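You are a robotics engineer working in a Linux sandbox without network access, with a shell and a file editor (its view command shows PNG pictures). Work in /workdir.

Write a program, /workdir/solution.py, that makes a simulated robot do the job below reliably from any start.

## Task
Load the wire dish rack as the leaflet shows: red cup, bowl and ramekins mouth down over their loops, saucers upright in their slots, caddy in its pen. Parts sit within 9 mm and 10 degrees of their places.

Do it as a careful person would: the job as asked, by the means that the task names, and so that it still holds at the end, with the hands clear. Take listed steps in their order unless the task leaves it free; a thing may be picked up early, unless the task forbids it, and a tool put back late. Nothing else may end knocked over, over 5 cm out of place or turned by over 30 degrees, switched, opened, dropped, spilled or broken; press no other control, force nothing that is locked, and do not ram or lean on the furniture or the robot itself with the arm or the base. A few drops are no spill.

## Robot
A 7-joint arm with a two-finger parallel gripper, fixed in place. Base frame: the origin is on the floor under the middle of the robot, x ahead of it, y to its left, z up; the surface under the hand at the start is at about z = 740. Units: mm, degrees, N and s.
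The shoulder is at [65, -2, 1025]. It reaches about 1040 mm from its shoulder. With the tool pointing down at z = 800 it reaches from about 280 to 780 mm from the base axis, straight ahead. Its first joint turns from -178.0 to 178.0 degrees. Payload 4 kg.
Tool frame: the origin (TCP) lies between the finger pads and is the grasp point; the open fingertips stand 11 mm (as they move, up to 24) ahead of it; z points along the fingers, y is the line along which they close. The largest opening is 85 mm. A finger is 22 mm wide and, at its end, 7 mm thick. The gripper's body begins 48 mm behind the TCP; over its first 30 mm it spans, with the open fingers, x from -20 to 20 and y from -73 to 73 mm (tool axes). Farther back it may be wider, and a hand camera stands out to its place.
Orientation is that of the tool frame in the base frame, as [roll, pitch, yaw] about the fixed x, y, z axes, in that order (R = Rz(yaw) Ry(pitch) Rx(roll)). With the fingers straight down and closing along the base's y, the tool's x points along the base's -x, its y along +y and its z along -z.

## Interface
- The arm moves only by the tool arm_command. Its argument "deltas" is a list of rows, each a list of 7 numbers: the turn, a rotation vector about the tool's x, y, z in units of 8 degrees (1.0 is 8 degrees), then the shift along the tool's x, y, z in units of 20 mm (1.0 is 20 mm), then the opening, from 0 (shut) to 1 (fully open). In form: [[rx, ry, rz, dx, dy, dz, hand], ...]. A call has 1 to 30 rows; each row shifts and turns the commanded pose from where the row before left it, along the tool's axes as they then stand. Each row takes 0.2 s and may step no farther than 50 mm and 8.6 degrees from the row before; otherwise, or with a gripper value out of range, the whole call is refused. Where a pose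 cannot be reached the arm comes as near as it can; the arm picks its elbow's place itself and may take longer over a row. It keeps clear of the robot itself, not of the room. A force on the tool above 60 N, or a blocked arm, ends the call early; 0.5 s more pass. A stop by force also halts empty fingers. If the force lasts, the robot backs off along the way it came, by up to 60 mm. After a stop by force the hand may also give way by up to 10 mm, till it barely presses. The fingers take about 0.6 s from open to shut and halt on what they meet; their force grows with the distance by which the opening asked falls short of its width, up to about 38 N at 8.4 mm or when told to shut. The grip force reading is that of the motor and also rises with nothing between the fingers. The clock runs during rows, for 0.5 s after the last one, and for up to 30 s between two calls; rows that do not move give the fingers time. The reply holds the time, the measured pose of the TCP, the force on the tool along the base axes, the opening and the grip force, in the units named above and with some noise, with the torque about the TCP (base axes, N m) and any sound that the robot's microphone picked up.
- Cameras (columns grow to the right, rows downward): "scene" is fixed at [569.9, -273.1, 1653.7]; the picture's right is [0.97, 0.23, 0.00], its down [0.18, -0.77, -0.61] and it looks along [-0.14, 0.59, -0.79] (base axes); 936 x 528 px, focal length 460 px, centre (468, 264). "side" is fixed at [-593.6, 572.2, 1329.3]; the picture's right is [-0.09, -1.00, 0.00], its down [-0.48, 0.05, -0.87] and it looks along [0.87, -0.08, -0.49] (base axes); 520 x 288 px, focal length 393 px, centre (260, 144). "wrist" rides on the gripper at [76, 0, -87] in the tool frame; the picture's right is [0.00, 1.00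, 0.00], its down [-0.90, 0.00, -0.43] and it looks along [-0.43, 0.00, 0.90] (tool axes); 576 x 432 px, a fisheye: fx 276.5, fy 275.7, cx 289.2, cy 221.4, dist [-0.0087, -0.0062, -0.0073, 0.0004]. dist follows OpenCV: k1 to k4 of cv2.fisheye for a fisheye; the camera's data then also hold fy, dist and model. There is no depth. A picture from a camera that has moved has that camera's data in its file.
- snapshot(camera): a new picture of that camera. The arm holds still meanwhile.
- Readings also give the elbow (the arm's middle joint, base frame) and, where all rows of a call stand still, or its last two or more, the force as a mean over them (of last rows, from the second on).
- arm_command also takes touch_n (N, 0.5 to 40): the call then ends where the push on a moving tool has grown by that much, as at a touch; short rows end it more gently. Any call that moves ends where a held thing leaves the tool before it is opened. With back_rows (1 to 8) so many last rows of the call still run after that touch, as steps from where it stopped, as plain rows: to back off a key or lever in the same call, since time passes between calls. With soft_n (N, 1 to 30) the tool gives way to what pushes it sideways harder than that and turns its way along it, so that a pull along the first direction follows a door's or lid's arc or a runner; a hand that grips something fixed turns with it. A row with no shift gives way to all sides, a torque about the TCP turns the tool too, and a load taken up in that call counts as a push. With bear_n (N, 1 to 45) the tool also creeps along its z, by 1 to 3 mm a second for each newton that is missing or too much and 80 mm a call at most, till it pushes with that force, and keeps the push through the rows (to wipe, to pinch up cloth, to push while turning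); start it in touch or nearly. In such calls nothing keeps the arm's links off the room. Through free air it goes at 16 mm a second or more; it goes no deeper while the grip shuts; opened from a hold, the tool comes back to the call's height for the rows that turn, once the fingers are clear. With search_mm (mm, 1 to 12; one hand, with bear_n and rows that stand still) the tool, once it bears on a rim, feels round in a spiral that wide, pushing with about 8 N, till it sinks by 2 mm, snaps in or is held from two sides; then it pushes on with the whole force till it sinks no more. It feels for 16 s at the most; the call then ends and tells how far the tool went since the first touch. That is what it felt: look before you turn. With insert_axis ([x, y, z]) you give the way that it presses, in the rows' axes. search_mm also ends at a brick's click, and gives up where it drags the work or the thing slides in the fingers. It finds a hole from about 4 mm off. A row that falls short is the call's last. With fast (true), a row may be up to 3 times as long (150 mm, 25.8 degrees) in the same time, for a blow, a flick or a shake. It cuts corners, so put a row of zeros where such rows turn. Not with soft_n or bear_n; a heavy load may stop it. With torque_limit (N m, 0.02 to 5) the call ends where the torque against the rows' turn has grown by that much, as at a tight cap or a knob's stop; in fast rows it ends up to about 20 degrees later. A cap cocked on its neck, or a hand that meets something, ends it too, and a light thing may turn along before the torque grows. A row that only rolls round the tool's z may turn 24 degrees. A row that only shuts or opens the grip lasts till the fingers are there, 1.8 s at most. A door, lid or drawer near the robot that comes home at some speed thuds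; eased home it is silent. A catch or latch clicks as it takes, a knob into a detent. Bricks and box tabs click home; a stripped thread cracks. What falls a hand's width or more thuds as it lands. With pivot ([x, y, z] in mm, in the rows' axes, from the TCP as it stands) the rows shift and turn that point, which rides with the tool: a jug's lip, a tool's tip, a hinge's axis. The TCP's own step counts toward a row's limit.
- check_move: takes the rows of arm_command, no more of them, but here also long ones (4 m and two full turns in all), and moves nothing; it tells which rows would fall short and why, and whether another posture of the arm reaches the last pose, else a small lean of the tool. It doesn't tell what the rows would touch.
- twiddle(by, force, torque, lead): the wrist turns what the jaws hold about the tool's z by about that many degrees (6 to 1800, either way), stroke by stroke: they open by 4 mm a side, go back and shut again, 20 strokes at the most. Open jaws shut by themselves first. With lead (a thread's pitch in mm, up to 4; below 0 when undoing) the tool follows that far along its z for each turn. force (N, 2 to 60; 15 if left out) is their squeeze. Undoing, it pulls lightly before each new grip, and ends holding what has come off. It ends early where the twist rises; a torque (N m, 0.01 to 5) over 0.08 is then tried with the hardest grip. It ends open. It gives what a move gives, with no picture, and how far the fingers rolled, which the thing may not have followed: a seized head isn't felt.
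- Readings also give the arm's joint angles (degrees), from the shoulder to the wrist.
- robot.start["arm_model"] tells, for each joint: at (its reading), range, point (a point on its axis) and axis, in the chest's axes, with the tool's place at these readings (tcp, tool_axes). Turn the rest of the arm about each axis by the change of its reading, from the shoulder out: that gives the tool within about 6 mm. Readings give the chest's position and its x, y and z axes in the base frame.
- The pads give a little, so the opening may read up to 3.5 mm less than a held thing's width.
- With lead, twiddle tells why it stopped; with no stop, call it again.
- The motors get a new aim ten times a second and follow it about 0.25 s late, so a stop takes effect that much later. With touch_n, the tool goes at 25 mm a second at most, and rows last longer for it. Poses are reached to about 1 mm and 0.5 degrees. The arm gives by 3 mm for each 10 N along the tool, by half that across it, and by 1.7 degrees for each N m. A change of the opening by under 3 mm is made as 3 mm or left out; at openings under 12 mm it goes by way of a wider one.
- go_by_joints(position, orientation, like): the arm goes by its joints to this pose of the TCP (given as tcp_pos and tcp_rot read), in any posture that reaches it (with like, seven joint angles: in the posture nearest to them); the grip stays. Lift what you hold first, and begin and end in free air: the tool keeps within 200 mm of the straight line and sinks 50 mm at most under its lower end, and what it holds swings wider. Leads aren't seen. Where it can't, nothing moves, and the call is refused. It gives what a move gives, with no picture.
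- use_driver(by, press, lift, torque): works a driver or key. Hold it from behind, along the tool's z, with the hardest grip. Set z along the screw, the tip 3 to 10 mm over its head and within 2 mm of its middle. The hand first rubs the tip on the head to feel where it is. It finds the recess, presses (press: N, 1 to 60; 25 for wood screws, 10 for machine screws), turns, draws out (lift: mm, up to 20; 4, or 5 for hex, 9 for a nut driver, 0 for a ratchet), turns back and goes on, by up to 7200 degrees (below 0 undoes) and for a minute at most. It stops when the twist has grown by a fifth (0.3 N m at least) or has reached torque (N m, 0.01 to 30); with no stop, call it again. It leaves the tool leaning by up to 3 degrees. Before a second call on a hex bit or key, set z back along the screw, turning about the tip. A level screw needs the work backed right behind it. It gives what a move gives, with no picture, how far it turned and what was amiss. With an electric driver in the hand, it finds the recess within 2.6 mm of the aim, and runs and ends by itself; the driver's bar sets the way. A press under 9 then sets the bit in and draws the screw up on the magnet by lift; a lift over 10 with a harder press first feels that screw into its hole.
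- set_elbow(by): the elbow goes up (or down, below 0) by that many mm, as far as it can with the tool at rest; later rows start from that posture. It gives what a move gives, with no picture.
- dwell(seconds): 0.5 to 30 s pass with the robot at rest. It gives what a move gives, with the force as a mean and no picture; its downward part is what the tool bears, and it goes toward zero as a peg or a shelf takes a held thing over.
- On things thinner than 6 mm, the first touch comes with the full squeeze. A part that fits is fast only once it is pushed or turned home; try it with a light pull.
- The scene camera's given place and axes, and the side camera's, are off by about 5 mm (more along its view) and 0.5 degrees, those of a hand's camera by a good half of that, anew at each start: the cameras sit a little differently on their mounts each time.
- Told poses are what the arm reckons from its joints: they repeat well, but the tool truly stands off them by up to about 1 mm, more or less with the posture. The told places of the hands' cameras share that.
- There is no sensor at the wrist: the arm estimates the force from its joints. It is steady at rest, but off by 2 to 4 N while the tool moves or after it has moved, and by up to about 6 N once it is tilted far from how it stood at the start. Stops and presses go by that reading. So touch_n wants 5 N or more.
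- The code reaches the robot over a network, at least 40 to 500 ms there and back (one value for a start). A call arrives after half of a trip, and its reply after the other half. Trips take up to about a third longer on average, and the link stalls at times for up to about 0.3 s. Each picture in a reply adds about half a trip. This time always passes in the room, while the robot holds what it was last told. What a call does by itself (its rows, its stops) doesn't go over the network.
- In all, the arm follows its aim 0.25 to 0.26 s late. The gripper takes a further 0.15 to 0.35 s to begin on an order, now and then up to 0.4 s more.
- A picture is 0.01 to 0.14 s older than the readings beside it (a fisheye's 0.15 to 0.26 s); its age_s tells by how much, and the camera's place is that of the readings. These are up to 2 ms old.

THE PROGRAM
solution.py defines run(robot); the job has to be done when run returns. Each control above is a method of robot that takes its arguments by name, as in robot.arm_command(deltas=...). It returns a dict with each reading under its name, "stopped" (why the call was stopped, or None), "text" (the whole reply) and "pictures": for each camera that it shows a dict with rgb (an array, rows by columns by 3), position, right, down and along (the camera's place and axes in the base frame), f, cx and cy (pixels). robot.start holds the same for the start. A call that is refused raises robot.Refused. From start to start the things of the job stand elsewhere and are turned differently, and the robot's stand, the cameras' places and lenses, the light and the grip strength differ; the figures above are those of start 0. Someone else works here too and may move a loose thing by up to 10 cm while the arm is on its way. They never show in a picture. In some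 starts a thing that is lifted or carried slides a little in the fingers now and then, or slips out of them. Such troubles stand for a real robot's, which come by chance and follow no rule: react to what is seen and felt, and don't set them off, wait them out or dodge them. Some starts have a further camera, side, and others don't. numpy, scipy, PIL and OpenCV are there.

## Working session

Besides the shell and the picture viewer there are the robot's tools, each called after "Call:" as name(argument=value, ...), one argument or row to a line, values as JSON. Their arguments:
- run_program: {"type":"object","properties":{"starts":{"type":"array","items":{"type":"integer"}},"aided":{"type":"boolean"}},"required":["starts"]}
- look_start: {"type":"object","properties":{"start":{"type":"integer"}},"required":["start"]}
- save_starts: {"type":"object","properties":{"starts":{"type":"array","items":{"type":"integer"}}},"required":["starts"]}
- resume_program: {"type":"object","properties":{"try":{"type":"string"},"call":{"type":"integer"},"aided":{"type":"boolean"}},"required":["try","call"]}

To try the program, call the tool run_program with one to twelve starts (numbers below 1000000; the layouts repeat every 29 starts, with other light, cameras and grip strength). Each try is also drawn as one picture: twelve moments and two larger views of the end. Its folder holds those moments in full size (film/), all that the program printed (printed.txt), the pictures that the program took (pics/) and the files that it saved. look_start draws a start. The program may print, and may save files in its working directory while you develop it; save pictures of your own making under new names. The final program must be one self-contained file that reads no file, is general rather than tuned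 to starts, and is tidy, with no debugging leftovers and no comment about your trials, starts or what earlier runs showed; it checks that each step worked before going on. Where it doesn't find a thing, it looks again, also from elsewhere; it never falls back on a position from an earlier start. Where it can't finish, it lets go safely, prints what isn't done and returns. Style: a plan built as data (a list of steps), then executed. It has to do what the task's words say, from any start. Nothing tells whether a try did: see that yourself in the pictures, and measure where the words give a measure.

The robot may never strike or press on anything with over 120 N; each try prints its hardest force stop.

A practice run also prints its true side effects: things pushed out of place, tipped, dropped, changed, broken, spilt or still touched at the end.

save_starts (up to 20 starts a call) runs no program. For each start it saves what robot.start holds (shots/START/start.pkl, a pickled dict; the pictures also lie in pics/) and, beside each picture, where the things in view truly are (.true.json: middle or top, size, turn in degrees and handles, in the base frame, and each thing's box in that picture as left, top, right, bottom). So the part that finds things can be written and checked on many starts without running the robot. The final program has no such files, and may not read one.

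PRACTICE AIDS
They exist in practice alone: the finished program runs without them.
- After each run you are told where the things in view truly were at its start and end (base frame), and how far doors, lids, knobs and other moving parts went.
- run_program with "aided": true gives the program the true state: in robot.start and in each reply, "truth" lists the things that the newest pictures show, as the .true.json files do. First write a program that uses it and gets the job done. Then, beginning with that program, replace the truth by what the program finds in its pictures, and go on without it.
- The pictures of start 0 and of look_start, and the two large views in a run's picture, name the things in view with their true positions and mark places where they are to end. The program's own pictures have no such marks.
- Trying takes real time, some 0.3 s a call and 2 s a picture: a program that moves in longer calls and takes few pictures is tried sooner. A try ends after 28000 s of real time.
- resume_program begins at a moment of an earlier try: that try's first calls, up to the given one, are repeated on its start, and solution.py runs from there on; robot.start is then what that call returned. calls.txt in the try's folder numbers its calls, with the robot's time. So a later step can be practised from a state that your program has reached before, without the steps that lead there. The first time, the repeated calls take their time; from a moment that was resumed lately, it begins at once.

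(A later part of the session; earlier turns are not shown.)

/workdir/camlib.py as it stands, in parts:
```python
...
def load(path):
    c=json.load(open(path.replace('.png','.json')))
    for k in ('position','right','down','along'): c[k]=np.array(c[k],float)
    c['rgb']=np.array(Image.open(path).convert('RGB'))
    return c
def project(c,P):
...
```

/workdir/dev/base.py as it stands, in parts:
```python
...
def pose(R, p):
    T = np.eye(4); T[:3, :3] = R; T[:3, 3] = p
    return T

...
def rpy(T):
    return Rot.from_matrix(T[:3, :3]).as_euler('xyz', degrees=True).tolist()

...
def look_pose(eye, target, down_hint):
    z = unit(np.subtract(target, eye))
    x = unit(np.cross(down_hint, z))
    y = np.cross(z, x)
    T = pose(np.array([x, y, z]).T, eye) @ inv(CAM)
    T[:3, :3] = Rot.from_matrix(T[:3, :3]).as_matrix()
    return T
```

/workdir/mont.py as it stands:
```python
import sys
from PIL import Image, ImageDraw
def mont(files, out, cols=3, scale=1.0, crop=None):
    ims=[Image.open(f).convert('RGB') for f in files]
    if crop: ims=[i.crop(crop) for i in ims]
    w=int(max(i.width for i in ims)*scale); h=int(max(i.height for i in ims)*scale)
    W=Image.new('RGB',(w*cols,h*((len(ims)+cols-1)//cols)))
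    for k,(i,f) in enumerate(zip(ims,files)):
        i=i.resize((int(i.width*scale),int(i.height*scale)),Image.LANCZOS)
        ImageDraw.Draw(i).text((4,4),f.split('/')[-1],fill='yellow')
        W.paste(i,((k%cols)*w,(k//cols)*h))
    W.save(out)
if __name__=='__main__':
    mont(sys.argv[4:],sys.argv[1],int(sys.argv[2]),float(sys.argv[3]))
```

View /workdir/v/a.png

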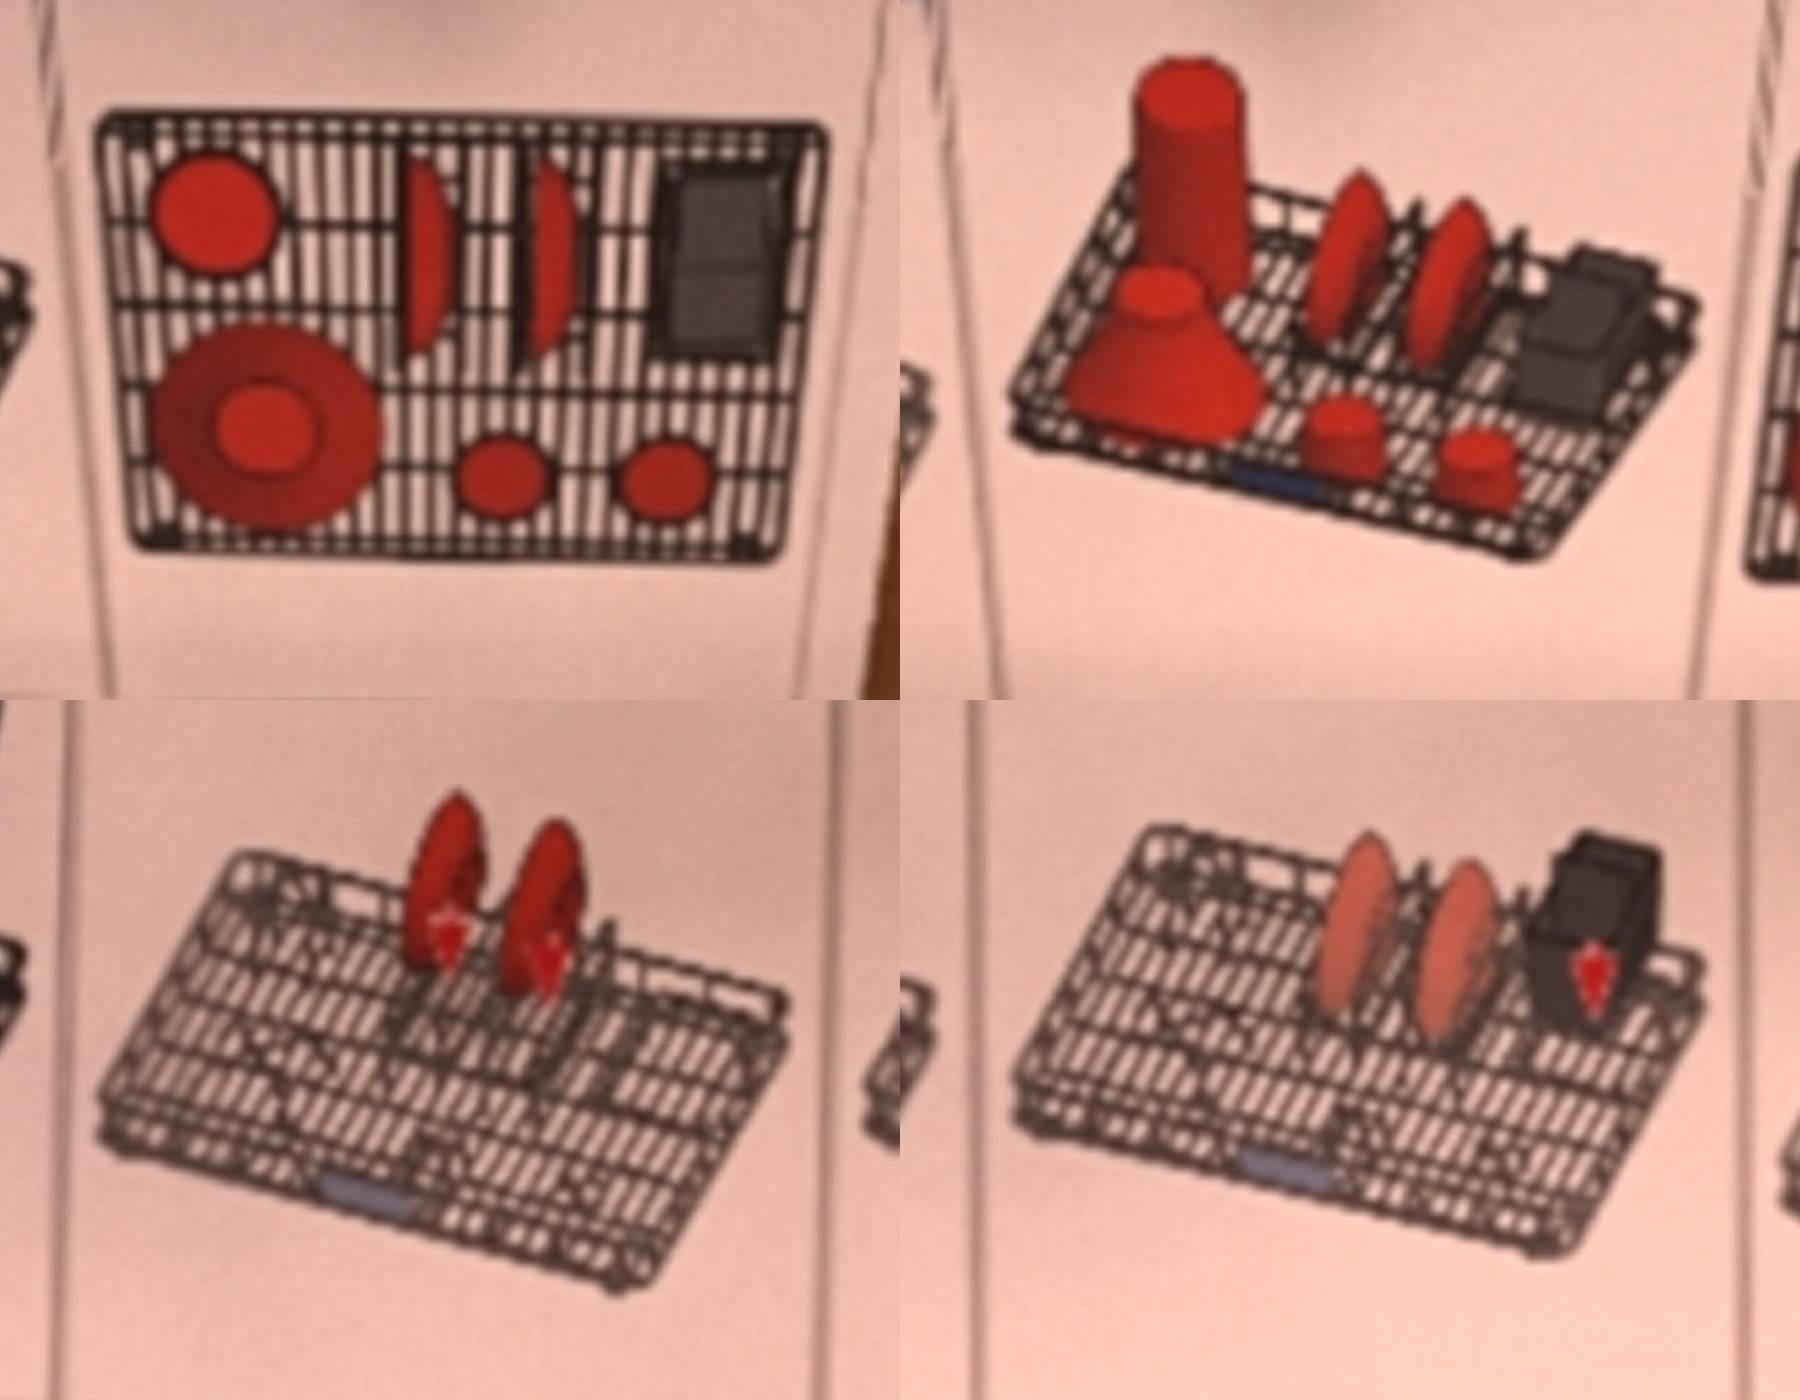

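```bash
cd /workdir; cat > sweep.py <<'E'
from camlib import *
import sys
P='runs/003_start5/pics/'
cams=[load(P+f'{n:03d}_wrist.png') for n in (20,23,25,28,30,32,35,37,39,42,44,47,3,51)]
yaw=np.radians(-95); R=np.array([[np.cos(yaw),-np.sin(yaw),0],[np.sin(yaw),np.cos(yaw),0],[0,0,1]]); o=np.array([466,-267,740.])
s=2.3
X,Y=np.meshgrid(np.arange(-200,200,1/s),np.arange(140,-140,-1/s))
mask=(np.min([c['rgb'].max(2) for c in cams],0)<255)&(np.max([c['rgb'].max(2) for c in cams],0)>75)
mask=cv2.erode(mask.astype(np.uint8),np.ones((7,7),np.uint8))
Image.fromarray(mask*255).save('v/mask.png')
def sl(z):
    Pw=np.stack([X,Y,np.full_like(X,z)],-1)@R.T+o
    vs=[]
    for c in cams:
        uv=project(c,Pw).astype(np.float32)-0.5
        b=cv2.remap(c['rgb'][...,2].astype(np.float32),uv[...,0],uv[...,1],cv2.INTER_LINEAR)
        m=cv2.remap(mask,uv[...,0],uv[...,1],cv2.INTER_NEAREST)
        b[m==0]=np.nan; vs.append(b)
    v=np.nan_to_num(np.nanpercentile(vs,15,axis=0)) if 0 else np.sort(np.nan_to_num(np.array(vs),nan=255),0)[1]
    im=np.clip(v*2,0,255).astype(np.uint8); im=np.dstack([im]*3).copy()
    for x in range(-200,200,20): cv2.line(im,(int((x+200)*s),0),(int((x+200)*s),8),(255,255,0)); cv2.putText(im,str(x),(int((x+200)*s),20),0,0.35,(255,255,0))
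    for y in range(-140,140,20): cv2.line(im,(0,int((140-y)*s)),(8,int((140-y)*s)),(255,255,0)); cv2.putText(im,str(y),(10,int((140-y)*s)),0,0.35,(255,255,0))
    cv2.putText(im,f'z={z}',(400,50),0,0.8,(0,255,0))
    return im
zs=[float(a) for a in sys.argv[1:]]
ims=[sl(z) for z in zs]
Image.fromarray(np.vstack([np.hstack(ims[i:i+2]) for i in range(0,len(ims),2)])).save('v/a.png')
E
python3 sweep.py 12 30 44 55 68 82
```

```text
(no output)
```

View /workdir/v/a.png

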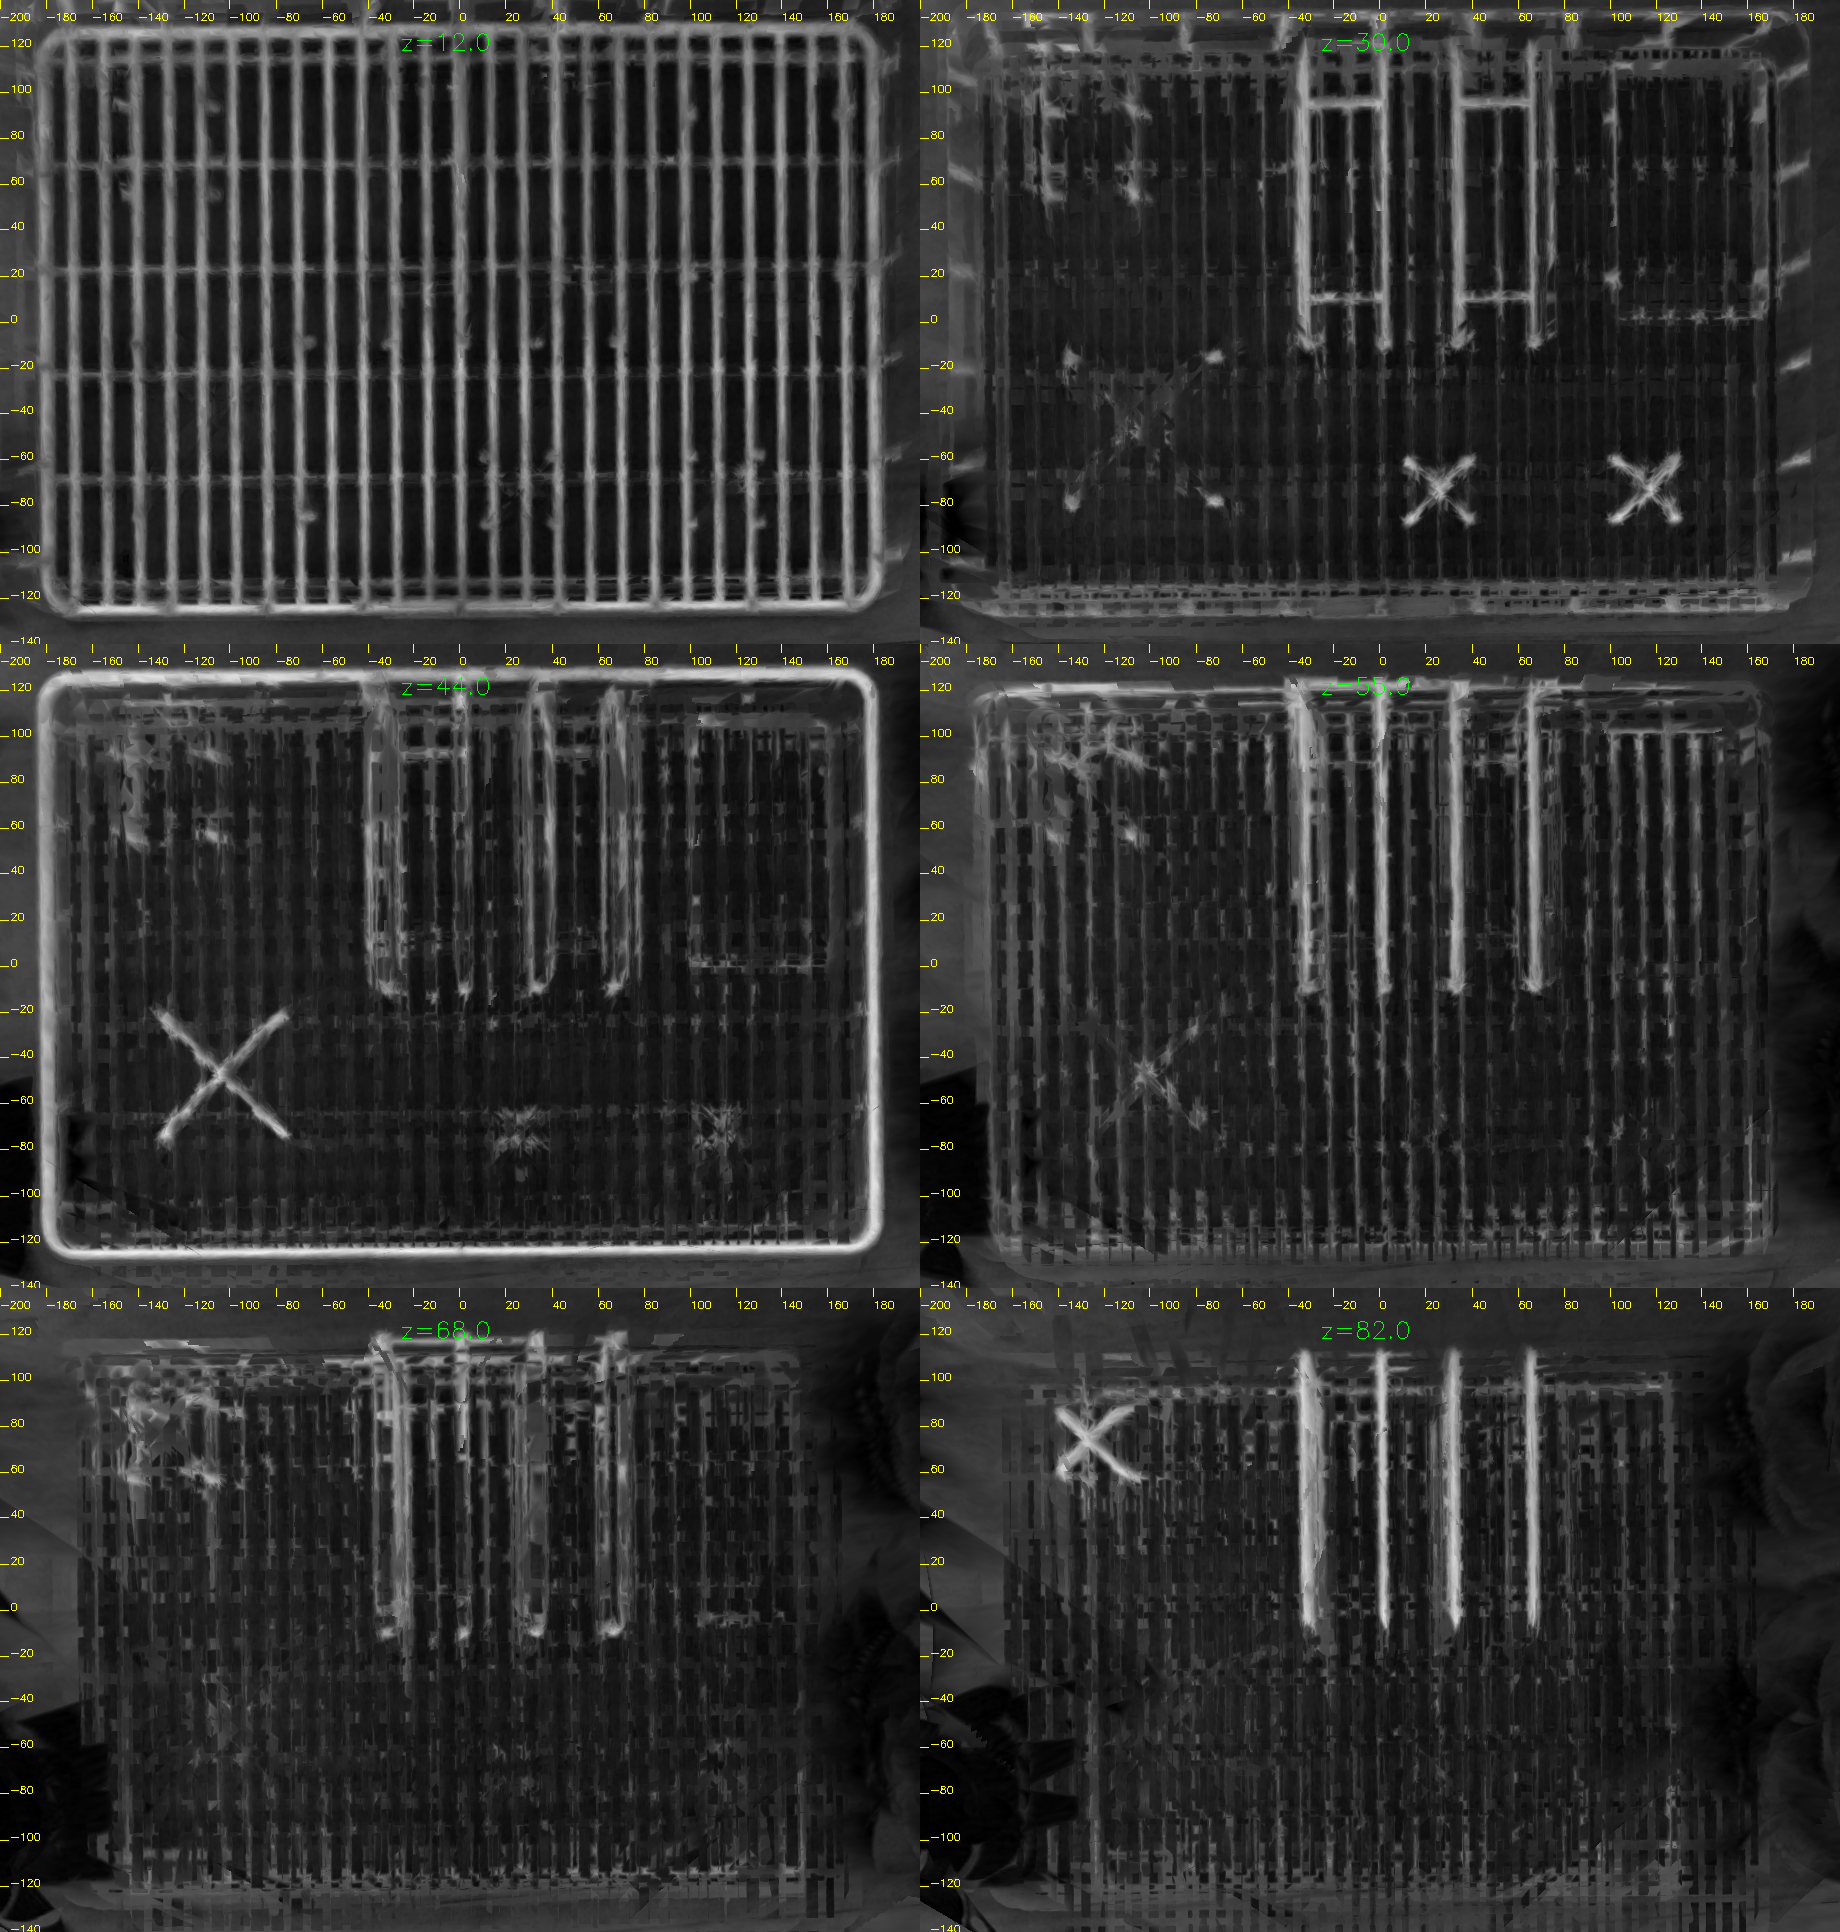

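```bash
cd /workdir; cat > dev/ex2.py <<'E'
import pickle, time
def run(robot):
    s = robot.start
    log = []
    def go(T, pics=('wrist',), like=None):
        try:
            kw = dict(like=like) if like is not None else {}
            r = robot.go_by_joints(position=T[:3, 3].tolist(), orientation=rpy(T), **kw)
        except robot.Refused as e:
            print('refused', T[:3, 3], e); return
        print(r['tcp_pos'], r['tcp_rot'], r['joint angles'], r['stopped'])
        snap(pics)
    def snap(pics):
        for c in pics:
            q = robot.snapshot(camera=c)
            p = dict(q['pictures'][c]); 
            log.append((c, p, {k: v for k, v in q.items() if k != 'pictures'}))
    c = s['pictures']['scene']
    mid = c['position'] + 420 * c['along']
    print(mid, c['along'], c['down'])
    def hand_view(roll):
        z = c['down']; x = -c['along']; y = np.cross(z, x)
        R = np.array([x, y, z]).T @ Rot.from_euler('z', roll, degrees=True).as_matrix()
        R = Rot.from_matrix(R).as_matrix()
        return pose(R, mid + 110 * z)
    go(pose(np.diag([-1, 1, -1.]), [400, -100, 1150]), ())
    go(pose(np.diag([-1, 1, -1.]), [400, 300, 1150]), ())
    for roll in (0, 90, 180, 270):
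        go(hand_view(roll), ('scene',))
        if roll == 0:
            for h in (0.7, 0.3, 0.0, 1.0):
                r = robot.arm_command(deltas=[[0, 0, 0, 0, 0, 0, h]] * 4)
                print(h, r['gripper_width'], r['gripper_force'])
                snap(('scene', 'wrist'))
    up = [0, 0, 1.]
    go(pose(np.diag([-1, 1, -1.]), [400, 200, 1100]), ())
    # ramekin 388,143 / 383,230 ; caddy 379,337 ; bowl 576,326 ; cup 705,145 ; saucers 362,-464 553,-443
    def orbit(p, az, el, d):
        a, e = np.radians(az), np.radians(el)
        eye = np.array(p) + d * np.array([np.cos(a) * np.cos(e), np.sin(a) * np.cos(e), np.sin(e)])
        T = look_pose(eye, p, up)
        H = T.copy(); H[2, 3] = 1020
        go(H, ()); go(T); go(H, ())
    orbit([576, 326, 800], 130, 35, 200)
    orbit([576, 326, 800], 180, 75, 240)
    orbit([705, 145, 830], 180, 20, 200)
    orbit([705, 145, 830], 180, 65, 240)
    orbit([388, 143, 770], 180, 75, 190)
    orbit([388, 143, 770], -70, 50, 190)
    orbit([379, 337, 800], 143, 40, 190)
    orbit([379, 337, 800], 233, 55, 190)
    orbit([379, 337, 800], 143, 80, 200)
    orbit([553, -443, 765], 180, 80, 190)
    orbit([553, -443, 765], 180, 35, 190)
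    pickle.dump(log, open('log.pkl', 'wb'))
E
cat dev/base.py dev/ex2.py > solution.py
```

```text
(no output)
```

Call:
run_program(
  starts=[19],
  aided=true,
)

```text
start 19: the program ran to its end; ended at 164 s after 66 calls; force stops 0; side effects: none; picture: runs/004_start19/film.png
truly, at the start (base frame, mm): wire dish rack middle [455.0, -138.0, 782.0], turned -85.0 degrees; red cup middle [705.0, 145.0, 813.0], turned -74.0 degrees; red bowl middle [576.0, 326.0, 785.0], turned 28.0 degrees; red ramekin middle [388.0, 143.0, 761.0], turned -170.0 degrees; red saucer middle [362.0, -464.0, 753.0], turned 84.0 degrees; red ramekin middle [383.0, 230.0, 761.0], turned -179.0 degrees; red saucer middle [553.0, -443.0, 753.0], turned -93.0 degrees; spoon caddy middle [379.0, 337.0, 789.0], turned -37.0 degrees
truly, at the end (base frame, mm): wire dish rack middle [455.0, -138.0, 782.0], turned -85.0 degrees; red cup middle [705.0, 145.0, 813.0], turned -74.0 degrees; red bowl middle [576.0, 326.0, 785.0], turned 28.0 degrees; red ramekin middle [388.0, 143.0, 761.0], turned -170.0 degrees; red saucer middle [362.0, -464.0, 753.0], turned 84.0 degrees; red ramekin middle [383.0, 230.0, 761.0], turned -179.0 degrees; red saucer middle [553.0, -443.0, 753.0], turned -93.0 degrees; spoon caddy middle [379.0, 337.0, 789.0], turned -37.0 degrees; rack leaflet middle [789.0, -174.0, 873.0], turned -90.0 degrees
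.4, 19.3, -18.9, 107.2, 63.4, 24.7, 104.5] None
[632.2, 144.7, 889.5] [179.9, 44.3, 179.8] [48.0, 35.9, 36.8, 118.1, 19.1, -10.8, 134.9] None
[632.7, 145.1, 1020.5] [179.8, 44.5, 179.7] [33.1, 17.9, 14.2, 108.2, 40.7, 15.9, 123.0] None
[678.5, 145.0, 1020.3] [179.9, -0.5, 180.0] [4.0, 54.5, -39.2, 31.2, 31.2, 100.3, 156.6] None
[679.0, 144.8, 959.9] [-180.0, -0.5, 180.0] [0.5, 55.6, -41.5, 42.6, 32.9, 90.4, 152.9] None
[678.6, 145.5, 1020.3] [179.9, -0.5, 180.0] [3.7, 54.7, -40.8, 31.0, 32.6, 100.5, 156.2] None
[397.2, 142.9, 1019.7] [-179.9, -10.3, -179.9] [-20.8, 28.8, -62.6, 91.1, 18.9, 83.7, 136.0] None
[397.8, 142.7, 853.9] [-179.8, -10.7, -180.0] [-11.2, 39.1, -47.2, 106.7, 26.6, 57.6, 132.0] None
[397.7, 143.0, 1020.1] [-179.9, -10.4, 179.8] [-17.6, 26.0, -55.8, 91.0, 15.3, 82.7, 139.8] None
[396.9, 117.9, 1020.1] [-179.9, 14.6, -69.8] [21.4, 10.1, 17.4, 102.6, -17.9, 72.6, -67.9] None
[397.2, 117.9, 850.7] [-179.8, 14.7, -69.9] [26.2, 26.8, 26.2, 119.2, -35.9, 47.2, -44.7] None
[397.3, 118.1, 1020.1] [-179.8, 14.4, -69.7] [12.8, 10.1, 6.9, 102.2, -16.0, 71.9, -70.1] None
[346.4, 361.1, 1020.0] [179.8, 24.5, 142.7] [48.9, 28.1, -28.8, 83.5, 35.9, 83.8, 59.0] None
[346.3, 361.3, 874.1] [179.8, 24.6, 142.7] [55.0, 37.1, -18.9, 96.6, 39.6, 62.9, 48.4] None
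[346.6, 361.2, 1020.6] [-179.9, 24.6, 143.2] [67.1, 25.2, 0.0, 84.1, 24.4, 78.3, 69.5] None
[366.9, 321.4, 1019.7] [-179.9, 9.6, -126.9] [-3.2, 32.1, -76.5, 95.2, 36.2, 69.9, 153.8] None
[367.4, 321.3, 882.3] [180.0, 9.5, -127.1] [1.9, 44.5, -69.9, 109.4, 55.3, 55.2, 137.1] None
[367.3, 320.6, 1020.2] [-179.7, 9.6, -127.0] [-4.1, 35.3, -81.4, 95.2, 40.5, 72.6, 149.9] None
[391.4, 328.2, 1019.9] [-180.0, -15.4, 143.0] [14.6, 29.5, -33.6, 79.3, 0.6, 77.7, 97.9] None
[391.5, 327.5, 892.3] [-179.8, -15.4, 143.0] [25.7, 34.5, -14.4, 92.3, -7.8, 58.5, 109.5] None
[391.1, 327.5, 1020.0] [179.8, -15.7, 143.0] [24.4, 26.7, -16.2, 79.9, -8.3, 78.1, 105.8] None
refused [ 570.00239809 -443.         1020.        ] it found no way there; nothing moved
refused [ 570.00239809 -443.          847.97643392] it found no way there; nothing moved
refused [ 570.00239809 -443.         1020.        ] it found no way there; nothing moved
[506.7, -443.0, 1020.5] [-179.7, 29.5, -179.8] [-40.0, 34.5, 29.4, 74.1, -46.5, 67.1, -100.9] None
[506.2, -442.6, 835.3] [180.0, 29.5, 180.0] [-44.2, 46.7, 21.0, 87.8, -60.1, 47.1, -80.3] None
[506.1, -442.8, 1020.7] [-179.8, 29.5, -179.9] [-40.4, 34.5, 29.0, 74.1, -46.4, 67.1, -100.9] None
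```

```bash
cd /workdir; ls runs; ls runs/*19/pics | grep png | tr '\n' ' '
```

```text
003_start5
004_start19
000_scene.png 000_side.png 000_wrist.png 006_scene.png 008_scene.png 009_wrist.png 011_scene.png 012_wrist.png 014_scene.png 015_wrist.png 017_scene.png 018_wrist.png 021_scene.png 024_scene.png 027_scene.png 032_wrist.png 037_wrist.png 042_wrist.png 048_wrist.png 053_wrist.png 058_wrist.png 063_wrist.png 068_wrist.png 073_wrist.png 081_wrist.png 
```

```bash
cd /workdir; head -22 runs/004_start19/printed.txt; P=runs/004_start19/pics; python3 -c "
from mont import mont
P='runs/004_start19/pics/'
mont([P+f'{n:03d}_scene.png' for n in (6,21,24,27,14,17)],'v/a.png',3,1.3,(228,0,708,528))
mont([P+f'{n:03d}_wrist.png' for n in (32,37,42,48,53,58,63,68,73,81,15,12)],'v/b.png',3,1.1)
"
```

```text
[ 239.764  409.144 1164.43 ] [ 0.3892 -0.7168 -0.5785] [-0.276   0.5084 -0.8157]
[399.4, -100.1, 1149.6] [179.8, 0.0, -179.9] [49.6, 16.5, 89.9, 83.4, -16.8, 96.4, -141.4] None
[400.2, 299.8, 1150.0] [-179.9, -0.1, 179.9] [31.9, 20.6, -15.4, 62.8, 5.4, 97.4, 134.3] None
[208.4, 465.4, 1074.6] [179.9, -35.3, 118.6] [54.2, 12.5, 1.9, 97.7, -38.0, 60.0, 82.8] None
0.7 60.0 0.0
0.3 25.3 0.1
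0.0 0.0 14.7
1.0 85.1 0.1
[209.3, 465.2, 1075.0] [-144.8, -0.3, 28.6] [63.7, 12.4, 13.8, 97.9, -40.8, 61.8, -4.5] None
[209.5, 465.1, 1074.7] [179.9, 35.4, -61.6] [67.3, 12.7, 18.6, 98.0, -42.2, 62.8, -93.6] None
[209.3, 464.9, 1074.6] [144.8, 0.0, -151.6] [12.2, 20.6, -55.0, 96.2, -15.1, 51.9, 153.4] None
[400.4, 200.2, 1100.5] [-180.0, 0.0, 179.8] [2.3, 14.4, -36.9, 82.9, 8.6, 85.5, 140.8] None
[540.7, 368.4, 1020.2] [-179.9, 29.6, 130.1] [58.9, 46.7, 19.1, 48.8, 15.7, 89.0, 84.2] None
[541.4, 367.2, 876.1] [179.9, 29.7, 129.8] [53.8, 52.5, 4.9, 63.0, 26.5, 72.4, 69.3] None
[540.6, 368.6, 1020.6] [179.7, 29.4, 130.0] [58.9, 46.4, 19.1, 49.3, 15.6, 88.5, 84.1] None
[573.0, 326.0, 1020.8] [179.8, -10.6, 179.9] [26.2, 56.8, -19.2, 22.0, 9.9, 110.8, 144.6] None
[572.5, 325.9, 932.7] [180.0, -10.6, 179.9] [20.0, 58.2, -34.0, 40.1, 21.4, 95.1, 138.7] None
[572.9, 326.5, 1019.9] [179.8, -10.6, 179.9] [26.1, 57.0, -20.3, 21.8, 10.9, 110.9, 144.3] None
[632.5, 144.8, 1020.0] [-179.9, 44.3, -180.0] [7.4, 19.3, -18.9, 107.2, 63.4, 24.7, 104.5] None
[632.2, 144.7, 889.5] [179.9, 44.3, 179.8] [48.0, 35.9, 36.8, 118.1, 19.1, -10.8, 134.9] None
[632.7, 145.1, 1020.5] [179.8, 44.5, 179.7] [33.1, 17.9, 14.2, 108.2, 40.7, 15.9, 123.0] None
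[678.5, 145.0, 1020.3] [179.9, -0.5, 180.0] [4.0, 54.5, -39.2, 31.2, 31.2, 100.3, 156.6] None
```

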